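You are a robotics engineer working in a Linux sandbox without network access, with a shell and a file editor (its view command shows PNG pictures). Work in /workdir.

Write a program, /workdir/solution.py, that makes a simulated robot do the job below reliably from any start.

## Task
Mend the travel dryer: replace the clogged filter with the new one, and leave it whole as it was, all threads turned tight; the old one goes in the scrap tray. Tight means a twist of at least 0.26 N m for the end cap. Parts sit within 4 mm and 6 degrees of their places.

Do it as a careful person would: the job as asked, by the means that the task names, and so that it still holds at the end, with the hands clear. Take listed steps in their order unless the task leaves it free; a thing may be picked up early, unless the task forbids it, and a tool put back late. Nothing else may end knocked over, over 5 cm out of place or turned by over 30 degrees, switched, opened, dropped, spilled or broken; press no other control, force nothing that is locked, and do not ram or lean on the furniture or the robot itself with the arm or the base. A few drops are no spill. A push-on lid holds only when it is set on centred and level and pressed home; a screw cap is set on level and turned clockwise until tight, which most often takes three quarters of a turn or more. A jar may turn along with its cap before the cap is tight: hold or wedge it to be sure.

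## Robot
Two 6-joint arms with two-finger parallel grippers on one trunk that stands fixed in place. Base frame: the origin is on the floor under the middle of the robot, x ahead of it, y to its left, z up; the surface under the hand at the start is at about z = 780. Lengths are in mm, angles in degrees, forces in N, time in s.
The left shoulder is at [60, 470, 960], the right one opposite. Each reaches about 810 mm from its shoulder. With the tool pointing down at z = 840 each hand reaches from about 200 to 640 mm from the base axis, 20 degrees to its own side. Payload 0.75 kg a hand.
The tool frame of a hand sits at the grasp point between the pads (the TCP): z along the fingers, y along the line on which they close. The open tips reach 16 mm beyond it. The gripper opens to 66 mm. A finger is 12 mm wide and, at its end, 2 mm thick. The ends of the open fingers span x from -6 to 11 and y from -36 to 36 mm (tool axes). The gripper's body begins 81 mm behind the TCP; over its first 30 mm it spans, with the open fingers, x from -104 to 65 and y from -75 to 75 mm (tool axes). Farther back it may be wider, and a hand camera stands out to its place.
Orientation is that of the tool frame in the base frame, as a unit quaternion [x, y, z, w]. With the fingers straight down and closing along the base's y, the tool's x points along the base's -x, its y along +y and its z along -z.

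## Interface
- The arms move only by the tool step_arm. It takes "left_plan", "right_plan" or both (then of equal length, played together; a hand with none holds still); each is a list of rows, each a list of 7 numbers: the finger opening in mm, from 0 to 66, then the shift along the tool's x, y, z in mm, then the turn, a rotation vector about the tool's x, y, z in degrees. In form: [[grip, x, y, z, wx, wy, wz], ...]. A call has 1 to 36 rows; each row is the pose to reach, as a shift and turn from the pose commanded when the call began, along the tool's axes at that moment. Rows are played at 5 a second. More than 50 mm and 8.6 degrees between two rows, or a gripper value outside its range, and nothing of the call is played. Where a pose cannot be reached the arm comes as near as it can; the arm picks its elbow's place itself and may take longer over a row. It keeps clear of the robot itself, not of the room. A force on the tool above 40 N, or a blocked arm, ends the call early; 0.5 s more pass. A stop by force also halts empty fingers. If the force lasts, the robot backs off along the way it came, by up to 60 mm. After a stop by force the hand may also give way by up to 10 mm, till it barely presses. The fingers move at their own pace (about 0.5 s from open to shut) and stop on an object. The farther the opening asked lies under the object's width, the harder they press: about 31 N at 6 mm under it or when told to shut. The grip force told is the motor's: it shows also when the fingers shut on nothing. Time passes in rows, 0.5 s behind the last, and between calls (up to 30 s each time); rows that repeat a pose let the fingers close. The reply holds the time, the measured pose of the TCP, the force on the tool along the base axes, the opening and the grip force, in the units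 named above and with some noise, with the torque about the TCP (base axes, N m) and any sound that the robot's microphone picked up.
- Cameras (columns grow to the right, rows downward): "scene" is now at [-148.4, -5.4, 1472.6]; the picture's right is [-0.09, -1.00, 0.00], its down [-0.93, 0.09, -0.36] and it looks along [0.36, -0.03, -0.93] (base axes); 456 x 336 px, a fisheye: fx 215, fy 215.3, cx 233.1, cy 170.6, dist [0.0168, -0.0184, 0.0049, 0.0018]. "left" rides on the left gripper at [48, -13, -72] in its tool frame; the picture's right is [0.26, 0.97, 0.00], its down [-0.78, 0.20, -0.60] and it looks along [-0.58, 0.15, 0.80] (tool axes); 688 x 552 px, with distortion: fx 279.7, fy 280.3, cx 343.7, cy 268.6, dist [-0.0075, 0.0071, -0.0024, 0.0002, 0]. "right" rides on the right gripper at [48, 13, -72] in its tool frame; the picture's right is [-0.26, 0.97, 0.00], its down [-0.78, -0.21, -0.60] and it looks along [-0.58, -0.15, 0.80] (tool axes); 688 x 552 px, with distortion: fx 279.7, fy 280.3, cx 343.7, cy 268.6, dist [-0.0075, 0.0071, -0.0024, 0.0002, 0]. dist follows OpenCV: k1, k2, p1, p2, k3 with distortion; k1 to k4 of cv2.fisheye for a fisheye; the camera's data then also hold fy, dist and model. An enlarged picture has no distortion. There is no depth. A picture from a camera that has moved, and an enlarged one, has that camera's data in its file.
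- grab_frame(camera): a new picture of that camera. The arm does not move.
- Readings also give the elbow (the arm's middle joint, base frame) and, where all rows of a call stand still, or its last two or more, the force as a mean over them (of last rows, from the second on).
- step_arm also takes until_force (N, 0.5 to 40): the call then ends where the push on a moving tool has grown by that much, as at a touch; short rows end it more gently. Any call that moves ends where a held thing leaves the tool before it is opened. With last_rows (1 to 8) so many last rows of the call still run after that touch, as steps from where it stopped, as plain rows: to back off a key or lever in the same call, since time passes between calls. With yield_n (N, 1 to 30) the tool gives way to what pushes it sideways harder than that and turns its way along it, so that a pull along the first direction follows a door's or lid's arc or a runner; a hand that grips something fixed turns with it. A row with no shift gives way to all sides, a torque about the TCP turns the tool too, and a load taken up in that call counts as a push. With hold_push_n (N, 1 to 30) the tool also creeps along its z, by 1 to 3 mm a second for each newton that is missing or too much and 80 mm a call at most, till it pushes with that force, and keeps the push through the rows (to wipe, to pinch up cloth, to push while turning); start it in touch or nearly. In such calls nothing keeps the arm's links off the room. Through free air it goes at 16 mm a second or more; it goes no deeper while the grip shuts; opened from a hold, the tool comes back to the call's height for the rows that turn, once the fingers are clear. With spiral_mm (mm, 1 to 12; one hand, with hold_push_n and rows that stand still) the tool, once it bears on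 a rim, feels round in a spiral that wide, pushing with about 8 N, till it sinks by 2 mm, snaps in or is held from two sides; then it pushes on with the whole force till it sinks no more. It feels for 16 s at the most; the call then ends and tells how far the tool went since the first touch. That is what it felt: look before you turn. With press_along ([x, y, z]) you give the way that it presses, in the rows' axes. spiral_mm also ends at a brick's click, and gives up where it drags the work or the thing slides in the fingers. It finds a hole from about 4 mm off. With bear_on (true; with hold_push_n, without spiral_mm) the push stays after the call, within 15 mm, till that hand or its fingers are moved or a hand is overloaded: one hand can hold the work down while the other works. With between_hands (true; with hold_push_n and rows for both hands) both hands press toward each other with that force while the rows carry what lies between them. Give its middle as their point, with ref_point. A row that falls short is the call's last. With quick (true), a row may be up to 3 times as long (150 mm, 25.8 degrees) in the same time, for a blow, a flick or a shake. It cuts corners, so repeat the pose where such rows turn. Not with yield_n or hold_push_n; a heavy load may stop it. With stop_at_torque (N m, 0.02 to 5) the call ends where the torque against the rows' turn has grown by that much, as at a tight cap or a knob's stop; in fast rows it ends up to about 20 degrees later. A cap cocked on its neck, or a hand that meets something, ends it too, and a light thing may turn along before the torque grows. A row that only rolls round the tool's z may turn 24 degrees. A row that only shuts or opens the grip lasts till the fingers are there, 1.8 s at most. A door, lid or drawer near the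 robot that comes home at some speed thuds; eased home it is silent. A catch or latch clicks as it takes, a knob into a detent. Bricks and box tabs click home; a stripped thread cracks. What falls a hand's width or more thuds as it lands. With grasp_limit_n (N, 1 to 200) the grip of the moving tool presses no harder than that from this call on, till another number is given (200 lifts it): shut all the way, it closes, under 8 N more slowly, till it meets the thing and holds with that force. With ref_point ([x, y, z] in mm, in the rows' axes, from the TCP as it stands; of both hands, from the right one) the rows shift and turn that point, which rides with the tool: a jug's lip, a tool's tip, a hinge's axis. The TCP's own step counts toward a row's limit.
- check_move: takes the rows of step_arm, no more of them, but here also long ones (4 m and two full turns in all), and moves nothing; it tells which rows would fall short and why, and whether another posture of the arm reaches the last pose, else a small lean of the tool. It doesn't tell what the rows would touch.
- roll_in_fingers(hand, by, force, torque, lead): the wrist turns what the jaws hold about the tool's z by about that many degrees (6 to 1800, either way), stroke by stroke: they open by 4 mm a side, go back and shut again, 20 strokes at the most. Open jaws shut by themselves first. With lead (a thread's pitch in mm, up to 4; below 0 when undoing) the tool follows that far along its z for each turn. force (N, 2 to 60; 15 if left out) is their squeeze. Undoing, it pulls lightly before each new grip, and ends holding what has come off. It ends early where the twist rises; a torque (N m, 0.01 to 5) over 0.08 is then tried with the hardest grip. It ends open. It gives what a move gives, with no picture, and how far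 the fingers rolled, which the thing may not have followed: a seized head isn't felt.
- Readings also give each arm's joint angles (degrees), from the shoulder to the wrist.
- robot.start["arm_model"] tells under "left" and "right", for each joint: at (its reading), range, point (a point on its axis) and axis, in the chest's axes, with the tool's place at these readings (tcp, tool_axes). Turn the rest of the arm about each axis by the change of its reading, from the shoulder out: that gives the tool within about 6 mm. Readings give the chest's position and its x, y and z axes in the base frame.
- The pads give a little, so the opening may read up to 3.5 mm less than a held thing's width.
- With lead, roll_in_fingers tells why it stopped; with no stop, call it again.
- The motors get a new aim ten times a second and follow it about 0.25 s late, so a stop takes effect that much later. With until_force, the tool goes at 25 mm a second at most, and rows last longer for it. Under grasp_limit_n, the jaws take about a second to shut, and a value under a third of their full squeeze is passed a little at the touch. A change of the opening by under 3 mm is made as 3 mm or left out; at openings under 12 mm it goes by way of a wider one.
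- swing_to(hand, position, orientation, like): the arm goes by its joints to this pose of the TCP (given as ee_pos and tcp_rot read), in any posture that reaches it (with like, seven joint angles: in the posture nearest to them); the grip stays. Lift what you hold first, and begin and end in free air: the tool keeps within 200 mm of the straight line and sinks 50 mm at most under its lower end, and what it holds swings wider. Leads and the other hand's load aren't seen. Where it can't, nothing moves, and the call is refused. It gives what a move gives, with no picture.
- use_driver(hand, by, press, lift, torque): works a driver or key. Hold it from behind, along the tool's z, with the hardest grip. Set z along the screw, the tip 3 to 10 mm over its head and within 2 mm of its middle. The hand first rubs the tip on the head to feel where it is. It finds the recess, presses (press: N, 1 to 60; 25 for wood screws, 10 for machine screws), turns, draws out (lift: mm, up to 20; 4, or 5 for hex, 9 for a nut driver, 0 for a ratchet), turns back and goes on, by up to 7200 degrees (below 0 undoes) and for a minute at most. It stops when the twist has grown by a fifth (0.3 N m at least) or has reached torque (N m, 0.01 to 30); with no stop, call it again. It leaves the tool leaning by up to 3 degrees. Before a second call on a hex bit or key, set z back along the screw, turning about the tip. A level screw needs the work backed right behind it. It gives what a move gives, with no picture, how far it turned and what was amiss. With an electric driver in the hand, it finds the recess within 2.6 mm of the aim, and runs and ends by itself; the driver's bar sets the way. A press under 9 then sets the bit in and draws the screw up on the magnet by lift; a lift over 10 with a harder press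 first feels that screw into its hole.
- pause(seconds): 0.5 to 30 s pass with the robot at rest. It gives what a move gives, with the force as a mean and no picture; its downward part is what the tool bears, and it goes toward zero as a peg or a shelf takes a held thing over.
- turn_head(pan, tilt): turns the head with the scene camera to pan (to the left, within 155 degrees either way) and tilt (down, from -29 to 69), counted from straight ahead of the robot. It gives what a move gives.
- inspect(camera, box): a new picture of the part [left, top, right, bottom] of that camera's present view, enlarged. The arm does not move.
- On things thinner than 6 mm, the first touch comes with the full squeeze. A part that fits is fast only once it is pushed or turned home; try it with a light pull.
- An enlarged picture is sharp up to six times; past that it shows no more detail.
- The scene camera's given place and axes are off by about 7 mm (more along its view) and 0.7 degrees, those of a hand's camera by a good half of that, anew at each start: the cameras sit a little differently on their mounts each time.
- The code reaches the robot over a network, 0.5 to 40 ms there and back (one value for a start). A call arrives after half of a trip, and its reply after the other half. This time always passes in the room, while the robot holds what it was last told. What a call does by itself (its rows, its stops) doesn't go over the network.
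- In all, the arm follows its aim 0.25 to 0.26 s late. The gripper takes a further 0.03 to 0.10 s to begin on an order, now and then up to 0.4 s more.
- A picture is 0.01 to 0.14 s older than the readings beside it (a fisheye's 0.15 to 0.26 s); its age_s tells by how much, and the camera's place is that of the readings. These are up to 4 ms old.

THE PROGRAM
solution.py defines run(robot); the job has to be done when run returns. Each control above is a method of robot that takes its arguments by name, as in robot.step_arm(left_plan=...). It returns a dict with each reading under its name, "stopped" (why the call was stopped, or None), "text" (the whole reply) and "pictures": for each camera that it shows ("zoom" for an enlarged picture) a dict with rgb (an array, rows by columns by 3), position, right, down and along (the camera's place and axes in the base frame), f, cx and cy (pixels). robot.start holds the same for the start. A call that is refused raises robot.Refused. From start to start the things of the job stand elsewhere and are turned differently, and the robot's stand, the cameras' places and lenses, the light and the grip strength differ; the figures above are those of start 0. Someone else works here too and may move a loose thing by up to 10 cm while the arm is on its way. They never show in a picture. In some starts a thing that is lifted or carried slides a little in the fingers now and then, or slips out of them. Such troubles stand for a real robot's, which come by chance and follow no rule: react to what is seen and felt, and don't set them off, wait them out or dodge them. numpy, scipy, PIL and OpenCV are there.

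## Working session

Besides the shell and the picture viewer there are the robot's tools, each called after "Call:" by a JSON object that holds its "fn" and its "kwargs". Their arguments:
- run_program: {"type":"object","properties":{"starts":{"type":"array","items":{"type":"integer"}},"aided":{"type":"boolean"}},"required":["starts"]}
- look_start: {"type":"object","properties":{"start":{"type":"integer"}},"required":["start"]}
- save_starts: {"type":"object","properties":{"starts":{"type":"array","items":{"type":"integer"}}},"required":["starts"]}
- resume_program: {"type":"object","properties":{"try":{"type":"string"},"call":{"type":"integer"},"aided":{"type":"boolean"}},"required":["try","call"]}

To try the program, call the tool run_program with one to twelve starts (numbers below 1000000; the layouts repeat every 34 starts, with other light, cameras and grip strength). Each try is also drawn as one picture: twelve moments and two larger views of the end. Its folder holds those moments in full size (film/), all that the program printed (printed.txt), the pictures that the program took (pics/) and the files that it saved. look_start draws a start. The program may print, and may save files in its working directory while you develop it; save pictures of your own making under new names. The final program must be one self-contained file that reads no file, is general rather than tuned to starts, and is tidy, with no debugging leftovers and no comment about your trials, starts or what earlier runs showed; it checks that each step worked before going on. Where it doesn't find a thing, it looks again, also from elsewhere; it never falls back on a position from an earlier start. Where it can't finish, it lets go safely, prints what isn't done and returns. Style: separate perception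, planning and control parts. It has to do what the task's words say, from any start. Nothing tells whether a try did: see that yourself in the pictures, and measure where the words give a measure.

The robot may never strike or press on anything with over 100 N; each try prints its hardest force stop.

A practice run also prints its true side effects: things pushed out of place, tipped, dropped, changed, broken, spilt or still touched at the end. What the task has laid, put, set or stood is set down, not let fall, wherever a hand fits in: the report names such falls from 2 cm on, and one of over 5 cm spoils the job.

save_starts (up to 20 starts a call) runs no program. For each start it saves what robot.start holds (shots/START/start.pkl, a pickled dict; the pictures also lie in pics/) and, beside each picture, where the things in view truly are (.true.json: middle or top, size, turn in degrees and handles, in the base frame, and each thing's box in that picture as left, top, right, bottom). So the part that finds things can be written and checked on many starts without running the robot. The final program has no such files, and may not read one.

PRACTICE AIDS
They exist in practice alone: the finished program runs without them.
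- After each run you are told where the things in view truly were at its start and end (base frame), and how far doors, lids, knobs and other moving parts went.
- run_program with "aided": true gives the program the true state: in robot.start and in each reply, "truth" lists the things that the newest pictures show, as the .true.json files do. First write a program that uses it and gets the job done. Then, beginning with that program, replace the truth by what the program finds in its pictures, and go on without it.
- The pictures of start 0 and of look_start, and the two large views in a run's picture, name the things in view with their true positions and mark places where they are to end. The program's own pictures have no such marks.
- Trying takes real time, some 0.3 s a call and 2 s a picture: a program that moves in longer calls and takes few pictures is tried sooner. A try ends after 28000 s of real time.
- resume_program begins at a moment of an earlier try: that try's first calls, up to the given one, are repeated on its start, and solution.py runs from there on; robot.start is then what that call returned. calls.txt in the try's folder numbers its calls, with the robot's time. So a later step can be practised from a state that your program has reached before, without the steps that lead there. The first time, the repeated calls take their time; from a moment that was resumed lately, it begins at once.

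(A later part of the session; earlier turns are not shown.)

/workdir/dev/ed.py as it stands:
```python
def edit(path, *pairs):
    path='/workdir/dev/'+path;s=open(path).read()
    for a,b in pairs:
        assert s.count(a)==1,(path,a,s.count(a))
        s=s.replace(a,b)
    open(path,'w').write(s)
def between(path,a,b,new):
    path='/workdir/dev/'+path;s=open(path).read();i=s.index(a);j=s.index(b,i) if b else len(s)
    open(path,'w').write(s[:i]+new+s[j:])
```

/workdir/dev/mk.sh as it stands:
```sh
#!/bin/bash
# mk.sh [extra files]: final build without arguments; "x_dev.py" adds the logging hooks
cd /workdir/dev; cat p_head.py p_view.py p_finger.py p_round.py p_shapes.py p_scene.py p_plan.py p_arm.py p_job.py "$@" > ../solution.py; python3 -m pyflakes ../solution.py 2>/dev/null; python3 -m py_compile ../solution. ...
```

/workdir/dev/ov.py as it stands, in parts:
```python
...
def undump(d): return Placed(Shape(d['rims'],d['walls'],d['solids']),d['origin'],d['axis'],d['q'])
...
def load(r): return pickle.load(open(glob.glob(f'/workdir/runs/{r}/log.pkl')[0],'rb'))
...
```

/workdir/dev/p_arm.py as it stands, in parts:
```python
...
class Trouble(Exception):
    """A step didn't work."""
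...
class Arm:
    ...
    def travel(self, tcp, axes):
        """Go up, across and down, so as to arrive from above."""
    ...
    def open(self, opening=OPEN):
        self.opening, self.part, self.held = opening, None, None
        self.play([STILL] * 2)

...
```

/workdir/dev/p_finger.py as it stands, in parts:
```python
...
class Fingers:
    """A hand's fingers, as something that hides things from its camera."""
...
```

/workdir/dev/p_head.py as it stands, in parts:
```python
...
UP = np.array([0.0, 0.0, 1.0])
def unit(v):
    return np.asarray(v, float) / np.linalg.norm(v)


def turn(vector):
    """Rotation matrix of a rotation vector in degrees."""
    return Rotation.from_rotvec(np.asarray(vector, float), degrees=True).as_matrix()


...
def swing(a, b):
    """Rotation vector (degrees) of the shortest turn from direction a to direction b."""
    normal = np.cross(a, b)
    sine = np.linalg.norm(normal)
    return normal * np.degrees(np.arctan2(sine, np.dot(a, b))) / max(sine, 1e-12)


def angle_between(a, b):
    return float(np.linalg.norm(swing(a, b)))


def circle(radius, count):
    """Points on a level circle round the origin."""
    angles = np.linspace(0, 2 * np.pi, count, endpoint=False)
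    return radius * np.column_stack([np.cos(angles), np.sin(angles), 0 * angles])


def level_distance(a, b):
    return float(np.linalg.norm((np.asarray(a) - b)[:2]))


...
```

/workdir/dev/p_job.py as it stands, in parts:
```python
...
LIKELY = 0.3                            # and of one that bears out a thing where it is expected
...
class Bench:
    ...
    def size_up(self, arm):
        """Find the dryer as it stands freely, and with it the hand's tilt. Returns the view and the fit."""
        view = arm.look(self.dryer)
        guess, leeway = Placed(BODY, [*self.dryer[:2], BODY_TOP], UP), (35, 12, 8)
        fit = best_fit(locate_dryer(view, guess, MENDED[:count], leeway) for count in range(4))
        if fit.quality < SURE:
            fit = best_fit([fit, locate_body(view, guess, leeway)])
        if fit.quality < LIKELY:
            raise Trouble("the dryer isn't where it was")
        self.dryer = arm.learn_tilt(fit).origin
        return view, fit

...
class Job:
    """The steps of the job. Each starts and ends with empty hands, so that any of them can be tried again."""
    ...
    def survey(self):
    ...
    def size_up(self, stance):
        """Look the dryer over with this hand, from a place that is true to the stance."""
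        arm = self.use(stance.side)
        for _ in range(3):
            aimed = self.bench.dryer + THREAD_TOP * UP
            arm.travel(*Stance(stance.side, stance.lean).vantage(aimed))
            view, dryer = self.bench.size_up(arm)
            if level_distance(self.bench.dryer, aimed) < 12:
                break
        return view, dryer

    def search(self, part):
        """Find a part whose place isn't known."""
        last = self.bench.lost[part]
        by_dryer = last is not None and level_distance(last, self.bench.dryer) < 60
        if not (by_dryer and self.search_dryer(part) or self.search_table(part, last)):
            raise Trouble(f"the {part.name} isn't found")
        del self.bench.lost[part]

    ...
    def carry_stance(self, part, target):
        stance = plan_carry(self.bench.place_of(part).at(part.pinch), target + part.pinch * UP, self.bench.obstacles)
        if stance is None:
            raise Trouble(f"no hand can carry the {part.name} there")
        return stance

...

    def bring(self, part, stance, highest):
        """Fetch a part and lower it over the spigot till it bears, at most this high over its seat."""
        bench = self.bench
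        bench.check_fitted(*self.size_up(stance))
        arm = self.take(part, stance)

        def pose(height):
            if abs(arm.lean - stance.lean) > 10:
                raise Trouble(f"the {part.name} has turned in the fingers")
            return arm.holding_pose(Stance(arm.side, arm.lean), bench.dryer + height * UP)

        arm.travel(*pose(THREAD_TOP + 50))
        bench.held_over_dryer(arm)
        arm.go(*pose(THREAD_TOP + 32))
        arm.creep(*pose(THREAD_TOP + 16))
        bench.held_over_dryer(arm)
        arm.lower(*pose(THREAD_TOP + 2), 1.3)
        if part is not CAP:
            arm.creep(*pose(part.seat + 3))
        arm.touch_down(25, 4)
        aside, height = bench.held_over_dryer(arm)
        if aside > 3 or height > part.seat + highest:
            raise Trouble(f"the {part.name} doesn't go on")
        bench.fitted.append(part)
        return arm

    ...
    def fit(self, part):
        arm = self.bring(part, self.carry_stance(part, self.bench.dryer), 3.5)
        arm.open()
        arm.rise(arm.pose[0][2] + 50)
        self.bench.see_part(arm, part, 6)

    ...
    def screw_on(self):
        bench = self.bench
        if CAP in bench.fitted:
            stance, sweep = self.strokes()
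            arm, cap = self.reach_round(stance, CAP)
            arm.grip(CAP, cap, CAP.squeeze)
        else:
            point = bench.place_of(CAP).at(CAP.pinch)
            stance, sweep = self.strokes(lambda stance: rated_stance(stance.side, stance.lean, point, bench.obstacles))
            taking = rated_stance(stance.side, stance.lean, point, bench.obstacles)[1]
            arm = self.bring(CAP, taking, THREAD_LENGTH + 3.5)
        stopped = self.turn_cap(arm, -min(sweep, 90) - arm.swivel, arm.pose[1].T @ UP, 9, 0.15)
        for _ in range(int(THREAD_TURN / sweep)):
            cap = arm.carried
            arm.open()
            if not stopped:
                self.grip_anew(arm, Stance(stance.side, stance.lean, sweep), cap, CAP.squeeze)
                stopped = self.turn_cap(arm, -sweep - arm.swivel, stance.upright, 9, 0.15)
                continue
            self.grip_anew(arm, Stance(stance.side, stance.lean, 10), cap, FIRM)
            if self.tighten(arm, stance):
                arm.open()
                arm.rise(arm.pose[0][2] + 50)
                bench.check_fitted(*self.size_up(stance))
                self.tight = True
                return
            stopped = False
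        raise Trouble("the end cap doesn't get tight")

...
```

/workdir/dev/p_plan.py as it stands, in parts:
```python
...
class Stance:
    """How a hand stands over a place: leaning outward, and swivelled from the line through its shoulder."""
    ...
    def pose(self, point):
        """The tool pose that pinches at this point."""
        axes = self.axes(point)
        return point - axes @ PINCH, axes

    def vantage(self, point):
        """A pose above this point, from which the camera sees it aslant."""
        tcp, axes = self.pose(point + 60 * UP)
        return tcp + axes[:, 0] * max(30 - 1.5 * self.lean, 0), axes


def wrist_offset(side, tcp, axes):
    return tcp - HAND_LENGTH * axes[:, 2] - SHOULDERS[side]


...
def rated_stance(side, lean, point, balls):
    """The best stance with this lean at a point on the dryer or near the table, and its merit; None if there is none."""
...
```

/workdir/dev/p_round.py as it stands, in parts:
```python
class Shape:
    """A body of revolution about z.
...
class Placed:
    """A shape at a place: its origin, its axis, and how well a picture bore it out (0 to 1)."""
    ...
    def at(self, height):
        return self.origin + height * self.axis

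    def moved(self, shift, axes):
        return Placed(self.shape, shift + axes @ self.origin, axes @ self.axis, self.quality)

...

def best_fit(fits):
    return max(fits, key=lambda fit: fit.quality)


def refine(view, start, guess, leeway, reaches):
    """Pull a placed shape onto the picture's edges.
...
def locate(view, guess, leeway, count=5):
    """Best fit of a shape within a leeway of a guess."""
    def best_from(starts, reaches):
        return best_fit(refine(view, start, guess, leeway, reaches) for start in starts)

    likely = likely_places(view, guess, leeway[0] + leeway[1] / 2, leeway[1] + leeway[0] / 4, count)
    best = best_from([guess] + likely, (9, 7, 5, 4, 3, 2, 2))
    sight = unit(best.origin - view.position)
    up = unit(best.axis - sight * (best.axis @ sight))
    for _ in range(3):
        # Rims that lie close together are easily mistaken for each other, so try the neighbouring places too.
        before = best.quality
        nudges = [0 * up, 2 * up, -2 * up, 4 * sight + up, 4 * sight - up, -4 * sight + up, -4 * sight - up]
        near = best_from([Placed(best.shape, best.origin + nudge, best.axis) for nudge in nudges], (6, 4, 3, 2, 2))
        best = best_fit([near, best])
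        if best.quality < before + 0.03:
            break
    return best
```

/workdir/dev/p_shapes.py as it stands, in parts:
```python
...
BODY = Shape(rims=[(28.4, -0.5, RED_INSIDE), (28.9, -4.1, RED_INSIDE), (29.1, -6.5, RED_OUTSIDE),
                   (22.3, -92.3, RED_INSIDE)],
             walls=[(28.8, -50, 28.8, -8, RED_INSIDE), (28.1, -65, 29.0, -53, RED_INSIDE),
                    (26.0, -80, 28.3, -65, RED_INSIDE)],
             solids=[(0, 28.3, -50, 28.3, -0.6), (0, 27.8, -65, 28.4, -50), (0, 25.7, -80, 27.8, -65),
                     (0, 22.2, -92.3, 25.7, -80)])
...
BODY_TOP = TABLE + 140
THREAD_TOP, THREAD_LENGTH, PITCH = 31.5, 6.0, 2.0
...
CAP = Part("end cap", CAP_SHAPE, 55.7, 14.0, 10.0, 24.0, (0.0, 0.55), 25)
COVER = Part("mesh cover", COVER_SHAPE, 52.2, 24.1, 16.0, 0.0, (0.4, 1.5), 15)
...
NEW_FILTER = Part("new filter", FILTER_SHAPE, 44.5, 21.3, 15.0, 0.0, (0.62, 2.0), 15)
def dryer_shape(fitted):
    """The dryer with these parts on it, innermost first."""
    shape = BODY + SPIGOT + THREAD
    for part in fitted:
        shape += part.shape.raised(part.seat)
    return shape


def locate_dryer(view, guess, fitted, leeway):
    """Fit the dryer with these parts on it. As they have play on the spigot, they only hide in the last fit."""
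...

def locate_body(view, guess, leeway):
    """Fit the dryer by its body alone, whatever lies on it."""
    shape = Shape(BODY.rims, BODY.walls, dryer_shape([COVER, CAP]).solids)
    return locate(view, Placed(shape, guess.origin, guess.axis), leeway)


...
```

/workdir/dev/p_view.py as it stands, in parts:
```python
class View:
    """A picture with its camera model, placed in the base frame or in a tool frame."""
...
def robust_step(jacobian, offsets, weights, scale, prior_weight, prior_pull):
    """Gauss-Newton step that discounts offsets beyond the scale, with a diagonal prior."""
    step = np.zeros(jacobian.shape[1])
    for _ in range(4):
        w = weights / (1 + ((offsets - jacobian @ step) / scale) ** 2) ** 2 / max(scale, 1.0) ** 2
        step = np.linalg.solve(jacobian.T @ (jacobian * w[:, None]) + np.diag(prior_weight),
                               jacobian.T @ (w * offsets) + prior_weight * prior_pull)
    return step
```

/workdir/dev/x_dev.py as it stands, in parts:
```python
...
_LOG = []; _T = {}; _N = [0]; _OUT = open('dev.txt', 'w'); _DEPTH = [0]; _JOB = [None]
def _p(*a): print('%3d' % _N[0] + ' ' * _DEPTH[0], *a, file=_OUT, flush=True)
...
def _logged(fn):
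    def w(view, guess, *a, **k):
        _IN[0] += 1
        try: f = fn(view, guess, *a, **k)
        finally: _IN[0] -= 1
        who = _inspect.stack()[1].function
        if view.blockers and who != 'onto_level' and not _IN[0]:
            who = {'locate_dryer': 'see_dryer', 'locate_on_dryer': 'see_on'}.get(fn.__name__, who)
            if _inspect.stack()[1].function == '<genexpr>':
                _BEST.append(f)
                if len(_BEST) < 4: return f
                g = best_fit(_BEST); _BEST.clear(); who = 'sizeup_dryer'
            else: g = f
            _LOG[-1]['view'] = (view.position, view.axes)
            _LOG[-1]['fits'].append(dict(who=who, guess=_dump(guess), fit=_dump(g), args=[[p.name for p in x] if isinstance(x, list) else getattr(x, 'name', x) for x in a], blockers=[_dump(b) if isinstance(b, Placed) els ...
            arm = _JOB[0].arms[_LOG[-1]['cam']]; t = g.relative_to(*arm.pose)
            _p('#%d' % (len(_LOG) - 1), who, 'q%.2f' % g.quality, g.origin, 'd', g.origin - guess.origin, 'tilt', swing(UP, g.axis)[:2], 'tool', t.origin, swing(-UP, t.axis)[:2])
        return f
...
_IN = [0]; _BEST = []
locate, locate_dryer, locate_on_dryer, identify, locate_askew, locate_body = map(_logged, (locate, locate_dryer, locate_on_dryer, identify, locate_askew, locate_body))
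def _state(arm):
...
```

```bash
cd /workdir; python3 dev/sum.py '032_*'; grep -h follow_tray runs/032_*/dev.txt; awk '/RAISED/,/< search/' runs/032_start25/dev.txt | cut -c1-220 | head -40
```

```text
032_start25 r0/155 r0/155 on: (1.,3.) (1.1,-0.3) (0.7,30.7) Mz 0.5 F14@212 q: sear0.62 size0.48 on0.59 drye0.29 cap0.64 held0.66 part0.58 off? T tt 1
       66 ! stopped in row 5 (right hand): the held thing left the tool
       66 RAISED set_down Trouble('the right arm was stopped: stopped in row 5 (right hand): the held thing left the tool') cap[450,-293,788]/-103/0 cov[344,-8,932]/-87/0 new[327,139,799]/-94/0 dry[347,-68,872]/-87/0
032_start26 r0/155 r12/60 on: (0.4,-0.) (0.6,-0.6) (0.3,29.) Mz 0.67 F10@ 66 q: sear0.66 size0.51 on0.66 drye0.39 cap0.73 held0.63 part0.59 off? T tt 1
032_start27 l0/155 l0/155 on: (0.3,-0.3) (1.4,-0.9) (0.1,29.9) Mz 0.48 F8@269 q: sear0.74 size0.62 on0.66 drye0.37 cap0.66 held0.65 part0.72 off? T tt 1
032_start28 l0/155 l0/155 on: (0.3,-0.1) (1.3,-0.5) (0.1,29.8) Mz 0.54 F8@  3 q: sear0.81 size0.60 on0.68 drye0.45 cap0.66 held0.65 part0.73 off? T tt 1
157  #30 follow_tray [ 308.9 -276.2  784. ] [ 308.9 -285.2  784. ]
160  #27 follow_tray [ 324.9 -247.6  784. ] [ 321.9 -247.6  784. ]
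145  #26 follow_tray [353. -65. 784.] [353. -65. 784.]
169  #28 follow_tray [ 315.2 -146.3  784. ] [ 306.2 -134.3  784. ]
 66    RAISED set_down Trouble('the right arm was stopped: stopped in row 5 (right hand): the held thing left the tool; the commanded pose is now the measured one') cap[450,-293,788]/-103/0 cov[344,-8,932]/-87/0 new[327,
 67 > survey
 75 < survey  cap[450,-293,788]/-103/0 cov[344,-8,932]/-87/0 new[327,139,799]/-94/0 dry[347,-68,872]/-87/0
 75 > search end cap
 75  > search_table end cap [ 456.5 -298.4  821.4]
 78   #20 search_table q0.62 [ 448.9 -297.6  782. ] d [  9.3 -14.7  -2. ] tilt [-0.2  0.1] tool [ 32.8 -18.4  80.5] [-0.1 21.6]
 78  < search_table True 
```

```bash
cd /workdir; awk '/> fit new filter/,/< fit/' runs/032_start25/dev.txt | cut -c1-230 | tail -28
```

```text
169   > take new filter Stance(side='left', lean=20, swivel=15)
172    #33 see_part q0.77 [318.2 121.8 792.4] d [-10.4  -8.5   2.9] tilt [-1.7  1.2] tool [ 35.4 -12.9  83.4] [ 1.9 21.3]
177    creep True err [0.3 0.2 0.2] 0.1 l t246 [316.4 124.3 840. ] F [0.4, -1.3, 2.5] M [0.06, 0.02, 0.07] w 66.0 0.0 sw15
178    #34 see_part q0.71 [316.8 119.7 792. ] d [-1.4 -2.1 -0.4] tilt [-2.  2.] tool [13.5 -3.4 46.2] [ 2.9 20.4]
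184    creep True err [-0.9 -1.  -0.5] 0.3 l t252 [314.  121.1 814.9] F [0.6, -0.6, 1.9] M [0.08, 0.05, 0.03] w 66.0 0.1 sw15
185    grip 15.0 l t254 [314.5 122.5 813.3] F [0.4, 0.7, 2.5] M [-0.01, 0.02, 0.0] w 45.0 16.4 sw15 cap[450,-293,788]/-103/0 cov
185    > lift left
187     #35 see_held q0.76 [312.9 127.  815.7] d [-0.6 -0.1 -0.3] tilt [-0.8  3. ] tool [ 4.5 -0.4 21.4] [ 3.2 20.1]
187    < lift  cap[450,-293,788]/-103/0 cov[503,-85,792]/-100/0 old[310,-280,795]/-128/0 new[321,144,823]/-95/1 dry[347,-68,872]/-87/0
187   < take left 
191    #36 see_held q0.83 [ 341.6  -19.8 1006.1] d [ 0.1 -0.   0. ] tilt [-0.7 -0.3] tool [ 4.4 -0.4 21.4] [ 3.1 20.1]
191    #36 see_dryer q0.61 [342.7 -18.8 923.4] d [ 0.1 -2.8  3.5] tilt [-0.1  0.2] tool [34.1 -3.2 98.7] [ 3.2 20.8]
191   over [ 1.6 82.8] cap[450,-293,788]/-103/0 cov
196   creep True err [-0.1  0.1 -0. ] 0.2 l t266 [340.4 -16.2 989. ] F [0.0, -1.3, 0.6] M [0.09, 0.11, 0.01] w 45.0 15.8 sw-0
197    #37 see_held q0.85 [342.5 -18.8 967.4] d [-0.2 -0.2  0.1] tilt [-0.   0.1] tool [ 4.3 -0.6 21.4] [ 3.2 20. ]
197    #37 see_dryer q0.49 [341.7 -19.7 921.9] d [-1.1 -1.   2. ] tilt [-0.1  0.2] tool [19.5 -4.2 64.2] [ 3.3 20. ]
197   over [ 1.1 45.5] cap[450,-293,788]/-103/0 cov
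201   creep True err [ 0.6 -0.7  0.7] 0.2 l t270 [340.3 -17.8 975.7] F [0.6, -1.2, 1.6] M [0.06, 0.05, 0.02] w 45.0 15.9 sw0
212   creep True err [ 0.1 -1.6  0.7] 0.8 l t280 [339.8 -18.7 945.2] F [-1.1, -0.3, 13.8] M [-0.03, 0.29, 0.05] w 45.3 16.3 sw0
213    ! stopped in row 5 (left hand): the force on the tool changed by as much as was asked; the commanded pose now lies on the row's line, as far along as the tool got
213   touch_down 25.0 4.0 l t282 [340.  -18.7 944.4] F [-0.4, 0.9, 1.6] M [-0.04, 0.04, -0.03] w 45.3 16.1 sw0 
214    #38 see_held q0.71 [342.  -21.1 924.5] d [-0.3  0.6  1.5] tilt [-0.3  0.9] tool [ 4.4 -0.5 19.7] [ 3.9 21.5]
214    #38 see_dryer q0.34 [342.9 -21.2 921.4] d [ 1.1 -1.6  1.5] tilt [-0.1  0.1] tool [ 5.   0.1 22.8] [ 3.1 21.3]
214   over [1. 3.] cap[450,-293,788]/-103/0 cov
214  < bring left cap[450,-293,788]/-103/0 cov[503,-85,792]/-100/0 old[310,-280,795]/-128/0 new[347,-9,931]/-120/1 dry[348,-68,872]/-88/1
218  #39 see_dryer q0.64 [341.7 -19.4 924.3] d [-1.3  1.8  4.4] tilt [-0.4  0. ] tool [22.3 -2.9 66.3] [ 3.3 20.7]
218  #39 see_on q0.64 [342.2 -20.1 923.9] d [ 0.5 -0.8 -0.3] tilt [-0.5 -0.1] tool [21.6 -2.8 66.9] [ 3.2 20.5]
218 < fit  cap[450,-293,788]/-103/0 cov[503,-85,792]/-100/0 old[310,-280,795]/-128/0 new[345,-8,931]/-119/0 dry[347,-68,872]/-88/0
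```

```bash
cd /workdir; python3 - <<'E'
import re,glob,numpy as np
for d in sorted(glob.glob('/workdir/runs/02[678]_*')+glob.glob('/workdir/runs/03[02]_*')):
    out=[]
    for l in open(d+'/dev.txt'):
        if '> bring' in l: out.append('|'+l.split('bring')[1].split()[1][:3]+re.search(r"side='(.)",l)[1]+re.search(r"lean=(\d+)",l)[1])
        if out and '#' in l and ('sizeup_dryer' in l or 'see_dryer' in l):
            v=[np.array(x.split(),float) for x in re.findall(r'\[(.*?)\]',l)];q=float(re.search(r' q([\d.]+)',l)[1])
            out.append(('S%.0f'%(v[0][2]-920)) if 'sizeup' in l else '%+.1f/%d'%(v[1][2],q*10))
    print(d.split('start')[1],' '.join(out))
E
```

```text
0 |fill20 S1 +0.1/6 +0.4/7 -0.3/7 +0.2/6 |covr20 S4 -0.5/6 -0.3/5 -0.6/5 -0.6/5 |capr0 S1 -0.3/5 +0.1/4 +0.3/4 S2
5 |fill20 S2 +0.3/6 +0.3/6 -0.5/6 +0.0/6 |covl20 S2 +0.6/5 +0.3/6 -0.4/6 -0.1/6 |capl0 S1 -0.1/4 +0.3/5 -0.0/5 S1
6 |fill20 S1 -0.4/6 +0.1/6 -1.0/6 -0.4/5 |covl20 S2 |covl10 S1 +0.3/4 +0.5/5 -0.7/6 -0.3/5 |capl0 S-0 +0.1/5 -0.2/4 -0.1/4 S1
7 |fill20 S1 +0.1/6 +0.4/6 -0.5/6 -0.2/6 |covl20 S2 -0.1/5 +0.3/6 -1.0/6 -0.7/6 |capl0 S1 |capl0 S1 -0.0/5 +0.1/5 +0.0/5 S2
10 |fill20 S3 +0.1/6 +0.1/7 -0.7/6 -0.2/6 |covl20 S3 +0.2/6 +0.0/6 -1.1/6 -0.5/6 |capl12 S2 +0.1/6 -0.0/6 +0.1/6 S2
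11 |fill20 S4 +2.5/6 +1.9/5 +2.4/6 +2.6/6 |covr20 S-2 -0.3/4 -0.5/4 -1.0/5 -0.8/5 |capr0 S-2 -0.2/4 +0.3/4 +0.5/3 S-1
12 |fill20 S3 +0.1/6 +0.2/6 -0.3/5 +0.1/5 |covl20 S4 +0.1/4 +0.0/5 -0.9/5 -0.5/5 |capl0 S2 +0.1/4 +0.1/4 -0.1/5 S2
13 |fill20 S0 +0.1/6 -0.0/7 -0.6/6 -0.5/6 |covr25 S2 |covr20 S1 -0.3/5 +0.3/4 -0.5/5 -0.1/5 |capl0 S1 +0.2/4 +0.1/4 -0.1/5 S1
14 |fill20 S1 +0.1/6 +0.5/7 -0.0/6 +0.2/6 |covr20 S4 -0.4/5 +0.1/5 -0.7/6 +0.0/6 |capl0 S2 +0.1/4 +0.1/4 -0.1/4 S1
15 |fill20 S2 |fill15 S2 +0.2/6 +0.1/6 -0.3/6 +0.1/6 |covl20 S2 -0.0/6 +0.2/6 -0.8/6 -0.2/6 |capl0 S-3 |capl0 S-1 +0.0/5 +0.2/6 +0.3/5 S0
8 |fill20 S2 -0.2/6 -0.1/6 -0.7/6 -0.2/6 |covl25 S1 -0.5/5 +0.2/6 -0.5/6 +0.1/5 |capl0 S2 -0.2/5 -0.1/4 +0.1/4 S2
9 |fill20 S-0 +0.4/6 +0.2/7 -0.3/6 +0.4/6 |covl20 S-0 +0.2/6 +0.2/6 -0.2/7 +0.4/6 |capl0 S1 -0.4/5 +0.1/5 -0.1/6 S2
16 |fill20 S-3 +0.2/5 +0.5/6 -0.2/6 +0.0/6 |covl20 S-2 +0.1/5 +0.4/6 -0.4/6 -0.3/6 |capl0 S-1 +0.3/4 +0.2/4 +0.1/5 S-2
17 |fill20 S1 S1 -0.1/6 +0.3/6 -0.2/6 +0.2/6 |covl20 S1 |covl20 S1 -0.3/6 +0.2/6 -0.2/6 -0.2/6 |capl0 S1 |capl12 S1 +0.1/5 +0.2/6 +0.3/6 S1
18 |fill20 S1 +0.2/6 +0.6/6 +0.1/6 +0.4/6 |covl20 S2 -0.4/5 +0.4/6 -0.7/6 -0.4/6 |capl0 S1 -0.2/5 +0.2/4 +0.1/4 S-0
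19 |fill20 S-0 -0.2/6 +0.2/6 -0.5/6 -0.4/6 |covl20 S-1 -0.3/6 +0.6/6 -0.3/6 +0.1/6 |capl12 S0 -0.1/5 -0.2/6 +0.4/6 S-0
20 |fill20 S-0 +0.2/6 +0.4/6 -0.0/7 -0.1/6 |covr20 S5 -0.1/4 -0.1/4 -0.7/5 -0.8/5 |capr0 S2 +0.0/4 +0.3/3 +0.1/3 S2
21 |fill20 S2 +0.1/6 +0.7/7 +0.2/7 +0.5/6 |covr20 S5 +0.3/5 +0.3/5 -0.1/6 +1.2/5 |capr0 S3 +0.0/3 +0.0/3 +0.2/3 S4
22 |fill20 S1 +0.4/6 +0.1/7 -0.3/6 +0.1/6 |covl20 S2 +0.0/6 -0.1/6 -0.7/7 -0.5/6 |capr0 S-1 +0.0/4 -0.2/4 -0.1/4 S-2
23 |fill20 S4 +0.0/6 +0.1/6 -0.4/6 +0.2/6 |covl15 S4 +0.4/5 +0.5/6 -0.2/6 +0.4/6 |capl0 S3 |capl0 S4 |capl0 S4 +0.2/4 +0.1/4 -0.1/5 S3
24 
1 |fill20 S1 S1 -0.0/6 -0.1/7 -0.4/7 -0.1/6 |covl20 S1 +0.1/6 +0.2/6 -0.7/7 -0.5/6 |capl12 S-1 +0.2/5 +0.3/6 +0.5/6 S0
13 |fill20 S0 +0.1/6 +0.0/7 -0.5/6 -0.6/6 |covl20 S0 -0.4/6 +0.2/6 -0.8/6 -0.4/6 |capl0 S2 +0.0/4 -0.1/4 -0.2/4 S1
24 |fill20 S6 +0.7/6 +0.4/6 +0.3/5 +0.5/5 |covl20 S7 +0.2/5 +0.0/5 -1.0/6 -0.8/5 |capl12 S6 |capl12 S6 +0.1/4 +0.2/4 +0.7/5 S6
3 |filr25 S2 -0.1/6 -0.4/5 -0.7/5 -0.1/5 |covr20 S3 |covr20 S2 +0.5/5 -0.3/5 -0.5/5 +0.2/5 |capr16 S2 +0.2/4 +0.5/4 +0.2/4 S3
25 |fill20 S0 +3.5/6 +2.0/4 +1.5/3 +4.4/6 |covr20 S2 +0.2/5 -0.0/4 -0.1/4 +0.4/4 |capr0 S1 -0.2/4 +0.2/4 -0.0/2 S2
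26 |fill20 S2 -0.0/6 +0.4/6 -0.4/6 +0.0/6 |covl10 S2 -0.4/5 +0.2/6 -0.6/6 -0.5/6 |capr12 S1 -0.8/4 -0.6/4 +0.3/3 S0
27 |fill15 S-2 +0.2/6 +0.4/7 -0.2/6 +0.4/6 |covl10 S-2 +0.3/5 +0.4/6 +0.0/7 +0.5/6 |capl0 S0 -0.2/4 -0.2/5 +0.0/5 S-0
28 |fill10 S3 S3 +0.3/6 +0.6/6 -0.2/6 +0.5/6 |covl20 S3 +0.5/6 +0.5/6 +0.1/6 +0.3/6 |capl0 S4 +0.1/5 +0.3/5 +0.1/6 S3
```

```bash
cd /workdir; awk '/> fit new filter/,/> take/' runs/032_start25/dev.txt | cut -c1-200; awk '/> fit new filter/,/> take/' runs/027_start11/dev.txt | cut -c1-200; cat dev/ov.py | head -30; python3 dev/ov.py 032_start25 0.9 2 32 36 38 39
```

```text
163 > fit new filter
163  > bring new filter Stance(side='left', lean=20, swivel=15) 3.5
169   #32 sizeup_dryer q0.66 [355.7 -11.7 920.5] d [12.3 -1.5  0.5] tilt [ 2.2 -6.9] tool [ 30.7   9.6 102.9] [-6.9 18.9]
169   tilt [-7.1  1.6  0. ]
169   > take new filter Stance(side='left', lean=20, swivel=15)
152 > fit new filter
152  > bring new filter Stance(side='left', lean=20, swivel=0) 3.5
158   #27 sizeup_dryer q0.59 [330.2 -27.5 923.7] d [-11.8   3.    3.7] tilt [-3.3  5.4] tool [ 39.7 -10.5  85. ] [ 6.6 19.6]
158   tilt [6.3 0.2 0. ]
158   > take new filter Stance(side='left', lean=20, swivel=0)
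"""ov.py RUNDIR scale cols idx... : overlays of logged fits -> /tmp/v.png"""
exec(open('/workdir/dev/tl.py').read())
def undump(d): return Placed(Shape(d['rims'],d['walls'],d['solids']),d['origin'],d['axis'],d['q'])
def logview(e):
    return View(e['pic'],*e['view']) if 'view' in e else View(e['pic'])
def blockers(f): return [undump(b) if isinstance(b,dict) else Fingers(*b) for b in f['blockers']]
def draw(e,s,txt=''):
    v=logview(e);im=overlay(v,[],s=s,txt=txt+' '+' '.join('%s %.2f'%(f['who'][4:],f['fit']['q']) for f in e['fits']))
    for f in e['fits']:
        v.blockers=blockers(f);P,u,n,c=undump(f['fit']).edges(v)
        if not len(P): continue
        o,ct=find_edges(v,u,n,c,2)
        for x,oo,cc in zip(u,o,ct): cv2.circle(im,tuple(np.round(((x+.5)*s-.5)*16).astype(int)),12,(0,255,0) if abs(oo)<1 and cc>.04 else (255,0,255),-1,cv2.LINE_AA,4)
    return im
def load(r): return pickle.load(open(glob.glob(f'/workdir/runs/{r}/log.pkl')[0],'rb'))
if __name__=='__main__' and len(sys.argv)>3:
    ims=[];L=load(sys.argv[1])
    for a in sys.argv[4:]:
        if ':' in a: r,a=a.split(':');L=load(r)
        ims.append(draw(L[int(a)],float(sys.argv[2]),a))
    mont(ims,int(sys.argv[3]))
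```

View /tmp/v.png

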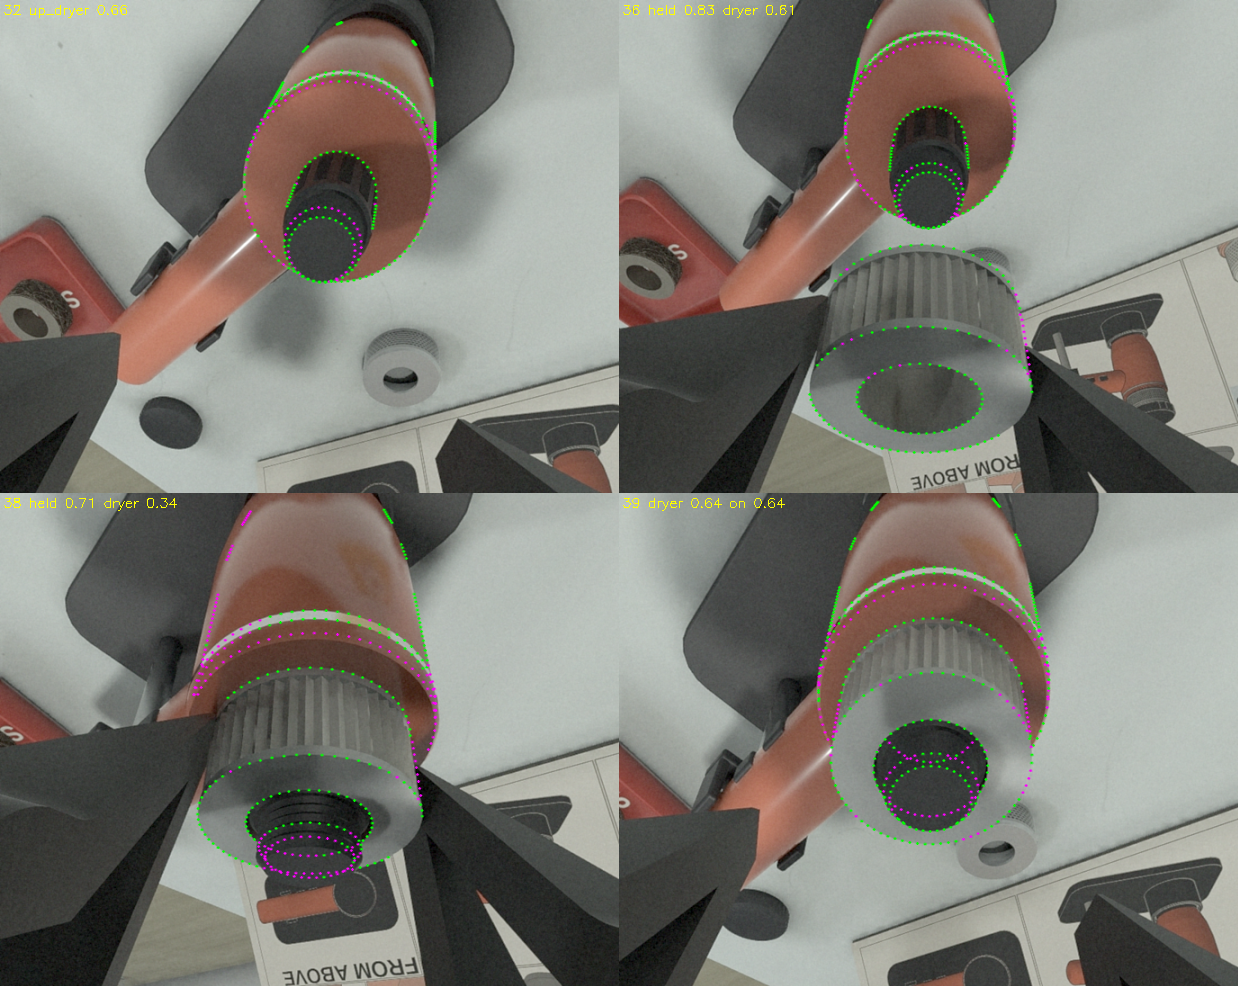

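```bash
cd /workdir; python3 - <<'E'
import re,glob,numpy as np
T=[];D=[]
for d in sorted(glob.glob('/workdir/runs/02[678]_*')+glob.glob('/workdir/runs/03[02]_*')):
    for l in open(d+'/dev.txt'):
        if 'sizeup_dryer' in l:
            v=[np.array(x.split(),float) for x in re.findall(r'\[(.*?)\]',l)]
            T.append(np.linalg.norm(v[2]));D.append((np.linalg.norm(v[1][:2]),abs(v[1][2])))
T=np.array(T);D=np.array(D);print(np.sort(T)[::-1][:50].round(1));print(np.sort(D[:,0])[::-1][:20].round(0),np.sort(D[:,1])[::-1][:10])
E
cat > dev/t14.py <<'E'
exec(open('/workdir/dev/ov.py').read().split("if __name__")[0])
import time
from multiprocessing import Pool
def job(a):
    r,i,tilt,seed=a;e=load(r)[i];f=[f for f in e['fits'] if f['who']=='sizeup_dryer'][0];true=undump(f['fit']);b=f['blockers'][0]
    rng=np.random.default_rng(seed);a=rng.uniform(0,6.28);R=turn(tilt*np.array([np.cos(a),np.sin(a),0]))@turn(swing(true.axis,UP))
    sh=b[0]-R@b[0];v=View(e['pic'],sh+R@e['view'][0],e['view'][1]@R.T);v.blockers=[Fingers(b[0],R@b[1],b[2])];true=true.moved(sh,R)
    a=rng.uniform(0,6.28);g=Placed(BODY,[*(true.origin[:2]+rng.uniform(15,38)*np.array([np.cos(a),np.sin(a)])),true.origin[2]+rng.uniform(-8,8)],UP)
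    t=time.process_time();fit=best_fit(locate_dryer(v,g,[NEW_FILTER,COVER,CAP][:c],(45,14,13)) for c in range(4))
    return tilt,r,i,fit.quality,true.quality,np.linalg.norm(fit.origin-true.origin),angle_between(fit.axis,true.axis),time.process_time()-t
jobs=[]
for r in ('032_start25','032_start26','027_start11','028_start20','028_start21','030_start24','030_start3'):
    L=load(r);idx=[i for i,e in enumerate(L) if any(f['who']=='sizeup_dryer' for f in e['fits'])]
    for i in idx[:5]:
        for tilt in (7,11): jobs.append((r,i,tilt,len(jobs)))
with Pool(2) as p: res=p.map(job,jobs,4)
for tilt in (7,11):
    R=[x for x in res if x[0]==tilt];print(tilt,len(R),'time %.1f'%np.mean([x[-1] for x in R]),[(x[1],x[2],*np.round(x[3:7],2).tolist()) for x in R if x[5]>2.5 or x[6]>1.2])
E
cat dev/tl.py | head -12; cd dev; time python3 t14.py
```

```text
[7.2 6.3 5.2 5.2 4.5 4.2 4.2 3.9 3.9 3.7 3.7 3.6 3.5 3.5 3.5 3.3 3.2 3.2
 3.1 3.  2.9 2.8 2.8 2.8 2.7 2.3 2.2 2.1 2.  2.  1.9 1.9 1.8 1.8 1.8 1.8
 1.5 1.4 1.3 1.3 1.3 1.2 1.2 1.2 1.2 1.2 1.1 1.1 1.1 0.9]
[28. 21. 21. 20. 19. 19. 18. 18. 17. 16. 15. 15. 14. 14. 13. 13. 13. 12.
 12. 12.] [9.2 8.6 7.2 6.9 6.4 5.9 5.9 5.8 5.2 5. ]
"""dev helpers: load perception modules, logs, overlays"""
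import pickle,glob,sys,time
for f in ('p_head','p_view','p_finger','p_round','p_shapes','p_scene'):
    exec(open(f'/workdir/dev/{f}.py').read())
np.set_printoptions(precision=2,suppress=True,linewidth=170)
def toolpose(r,h): return np.array(r[h+'_ee_pos']),Rotation.from_quat(r[h+'_tcp_rot']).as_matrix()
def toolview(pic,r,h,mount=None):
    p,R=toolpose(r,h); ax=picture_axes(pic)@R
    if mount is None: return View(pic,R.T@(pic['position']-p),ax)
    return View(pic,mount[0],ax@mount[1])
def mount_of(pic,r,h):
    v=toolview(pic,r,h);a=v.axes.copy();p=v.position.copy();q=calibrate_mount(v,r[h+'_grip_width'])
7 35 time 2.8 [('032_start25', 21, 0.34, 0.54, 3.5, 6.81), ('027_start11', 6, 0.38, 0.51, 0.41, 11.92), ('027_start11', 7, 0.37, 0.49, 5.99, 5.91), ('028_start20', 6, 0.3, 0.5, 5.18, 7.9), ('028_start20', 16, 0.33, 0.48, 0.28, 2.86), ('028_start20', 26, 0.42, 0.67, 2.35, 3.23), ('030_start24', 22, 0.39, 0.5, 2.66, 2.52), ('030_start3', 7, 0.44, 0.53, 2.75, 7.29)]
11 35 time 2.8 [('032_start25', 7, 0.36, 0.48, 5.17, 5.85), ('027_start11', 6, 0.31, 0.51, 2.71, 6.43), ('027_start11', 27, 0.31, 0.59, 3.14, 9.21), ('028_start20', 16, 0.36, 0.48, 47.12, 12.34), ('028_start20', 21, 0.34, 0.52, 1.6, 6.08), ('028_start21', 6, 0.36, 0.52, 2.76, 3.98), ('028_start21', 17, 0.26, 0.59, 3.3, 6.68), ('030_start24', 7, 0.27, 0.58, 2.69, 6.51), ('030_start24', 22, 0.31, 0.5, 2.73, 10.05), ('030_start3', 7, 0.52, 0.53, 3.36, 10.11), ('030_start3', 8, 0.23, 0.56, 5.15, 8.94), ('030_start3', 30, 0.44, 0.61, 0.31, 2.87), ('030_start3', 32, 0.23, 0.61, 3.22, 8.47)]
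real	1m42.157s
user	3m17.426s
sys	0m0.742s
```

```bash
cd /workdir/dev; python3 - <<'E'
exec(open('/workdir/dev/ed.py').read())
edit('p_shapes.py',('''def locate_body(view, guess, leeway):
    """Fit the dryer by its body alone, whatever lies on it."""
    shape = Shape(BODY.rims, BODY.walls, dryer_shape([COVER, CAP]).solids)
    return locate(view, Placed(shape, guess.origin, guess.axis), leeway)
''','''def locate_leaning(view, guess, leeway):
    """Fit a tall shape whose tilt is hardly known. Its near end fits at any tilt, so swing it about that end."""
    fit = locate(view, guess, leeway)
    for step in (0.13, 0.065, 0.035):
        axes = [unit(fit.axis + aside) for aside in circle(step, 7)]
        fit = best_fit([fit] + [refine(view, Placed(fit.shape, fit.at(15) - 15 * axis, axis), guess, leeway, COARSE)
                                for axis in axes])
    return fit


def locate_whole_dryer(view, guess, leeway):
    """Fit the dryer, whatever is on it and however the view is tilted."""
    options = [[NEW_FILTER, COVER, CAP][:count] for count in range(4)]
    fits = [locate_leaning(view, Placed(dryer_shape(fitted), guess.origin, guess.axis), leeway) for fitted in options]
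    rough = best_fit(fits)
    if rough.quality < 0.4:
        body = Shape(BODY.rims, BODY.walls, dryer_shape([COVER, CAP]).solids)
        return best_fit([rough, locate_leaning(view, Placed(body, guess.origin, guess.axis), leeway)])
    return locate_dryer(view, rough, options[fits.index(rough)], (6, 6, 4))
'''))
edit('p_round.py',("def best_fit(fits):","COARSE, FINE = (9, 7, 5, 4, 3, 2, 2), (6, 4, 3, 2, 2)       # how far edges are sought in the rounds of a fit, in pixels\n\n\ndef best_fit(fits):"),("likely, (9, 7, 5, 4, 3, 2, 2))","likely, COARSE)"),("nudges], (6, 4, 3, 2, 2))","nudges], FINE)"))
s=open('t14.py').read().replace("best_fit(locate_dryer(v,g,[NEW_FILTER,COVER,CAP][:c],(45,14,13)) for c in range(4))","locate_whole_dryer(v,g,(45,14,13))");open('t14.py','w').write(s)
E
time python3 t14.py
```

```text
7 35 time 5.0 [('027_start11', 6, 0.47, 0.51, 0.34, 13.48), ('030_start3', 7, 0.48, 0.53, 2.25, 6.58)]
11 35 time 5.0 [('030_start24', 22, 0.53, 0.5, 6.67, 15.73), ('030_start3', 7, 0.51, 0.53, 3.39, 10.09), ('030_start3', 8, 0.34, 0.56, 3.04, 7.58)]
real	3m0.297s
user	5m51.133s
sys	0m0.642s
```

```bash
cd /workdir; python3 dev/ov.py 027_start11 0.75 3 6 7 030_start3:7 8 030_start24:22 028_start20:6
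```

```text
(no output)
```

View /tmp/v.png

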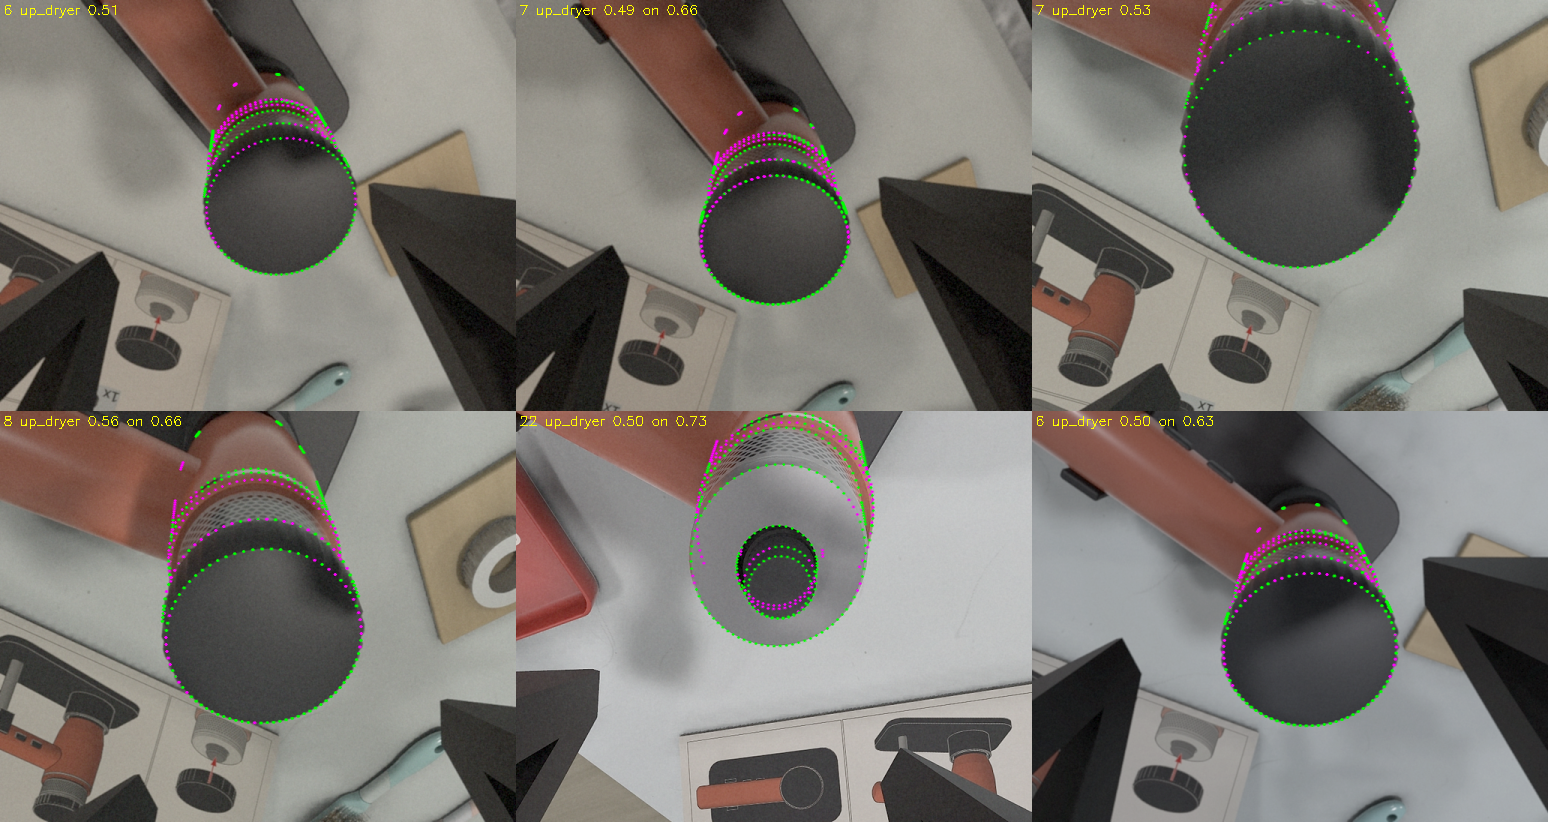

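```bash
cd /workdir/dev; python3 - <<'E'
exec(open('/workdir/dev/ed.py').read())
between('p_plan.py','    def vantage(self','\n\ndef wrist_offset','''    def vantage(self, point):
        """A pose above this point, from which the camera sees it aslant; on the dryer, with the body under it."""
        tcp, axes = self.pose(point + 60 * UP)
        back = 48 if point[2] > BODY_TOP - 20 else max(30 - 1.5 * self.lean, 0)
        return tcp + back * unit(axes[:, 0] * [1, 1, 0]), axes
''')
between('p_job.py','        guess, leeway = Placed(BODY','        self.dryer = arm.learn_tilt','''        fit = locate_whole_dryer(view, Placed(BODY, [*self.dryer[:2], BODY_TOP], UP), (45, 15, 12))
        if fit.quality < LIKELY:
            arm.tilt = np.zeros(3)
            raise Trouble("the dryer isn't where it was")
''')
between('p_job.py','        for _ in range(3):\n            aimed = self.bench.dryer','    def search(self','''        for _ in range(4):
            aimed = self.bench.dryer + THREAD_TOP * UP
            arm.travel(*Stance(stance.side, stance.lean).vantage(aimed))
            view, dryer = self.bench.size_up(arm)
            if level_distance(self.bench.dryer, aimed) < 12 and angle_between(dryer.axis, UP) < 2:
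                break
        return view, dryer

''')
edit('p_job.py',('''    def bring(self, part, stance, highest):
        """Fetch a part and lower it over the spigot till it bears, at most this high over its seat."""''','''    def bring(self, part, stance):
        """Fetch a part and lower it over the spigot till it bears."""'''),
("height > part.seat + highest:","height > part.seat + 6 + THREAD_LENGTH * (part is CAP):"),
("self.carry_stance(part, self.bench.dryer), 3.5)","self.carry_stance(part, self.bench.dryer))"),
('''            taking = rated_stance(stance.side, stance.lean, point, bench.obstacles)[1]
            arm = self.bring(CAP, taking, THREAD_LENGTH + 3.5)''','''            arm = self.bring(CAP, rated_stance(stance.side, stance.lean, point, bench.obstacles)[1])'''))
between('x_dev.py',"            who = {'locate_dryer'","            _LOG[-1]['view']","            who = {'locate_dryer': 'see_dryer', 'locate_on_dryer': 'see_on', 'locate_whole_dryer': 'sizeup_dryer'}.get(fn.__name__, who); g = f\n")
edit('x_dev.py',("locate_askew, locate_body = map","locate_askew, locate_whole_dryer = map"),("locate_askew, locate_body))","locate_askew, locate_whole_dryer))"))
E
cat > y11.py <<'E'
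def _run(robot):
    job = Job(robot); job.survey()
    for side in ('right', 'left'):
        for lean in (0, 20, 40):
            if rated_stance(side, lean, job.bench.dryer + 34 * UP, None): _p('==', side, lean); job.size_up(Stance(side, lean))
E
./mk.sh x_dev.py y11.py
```

```text
(no output)
```

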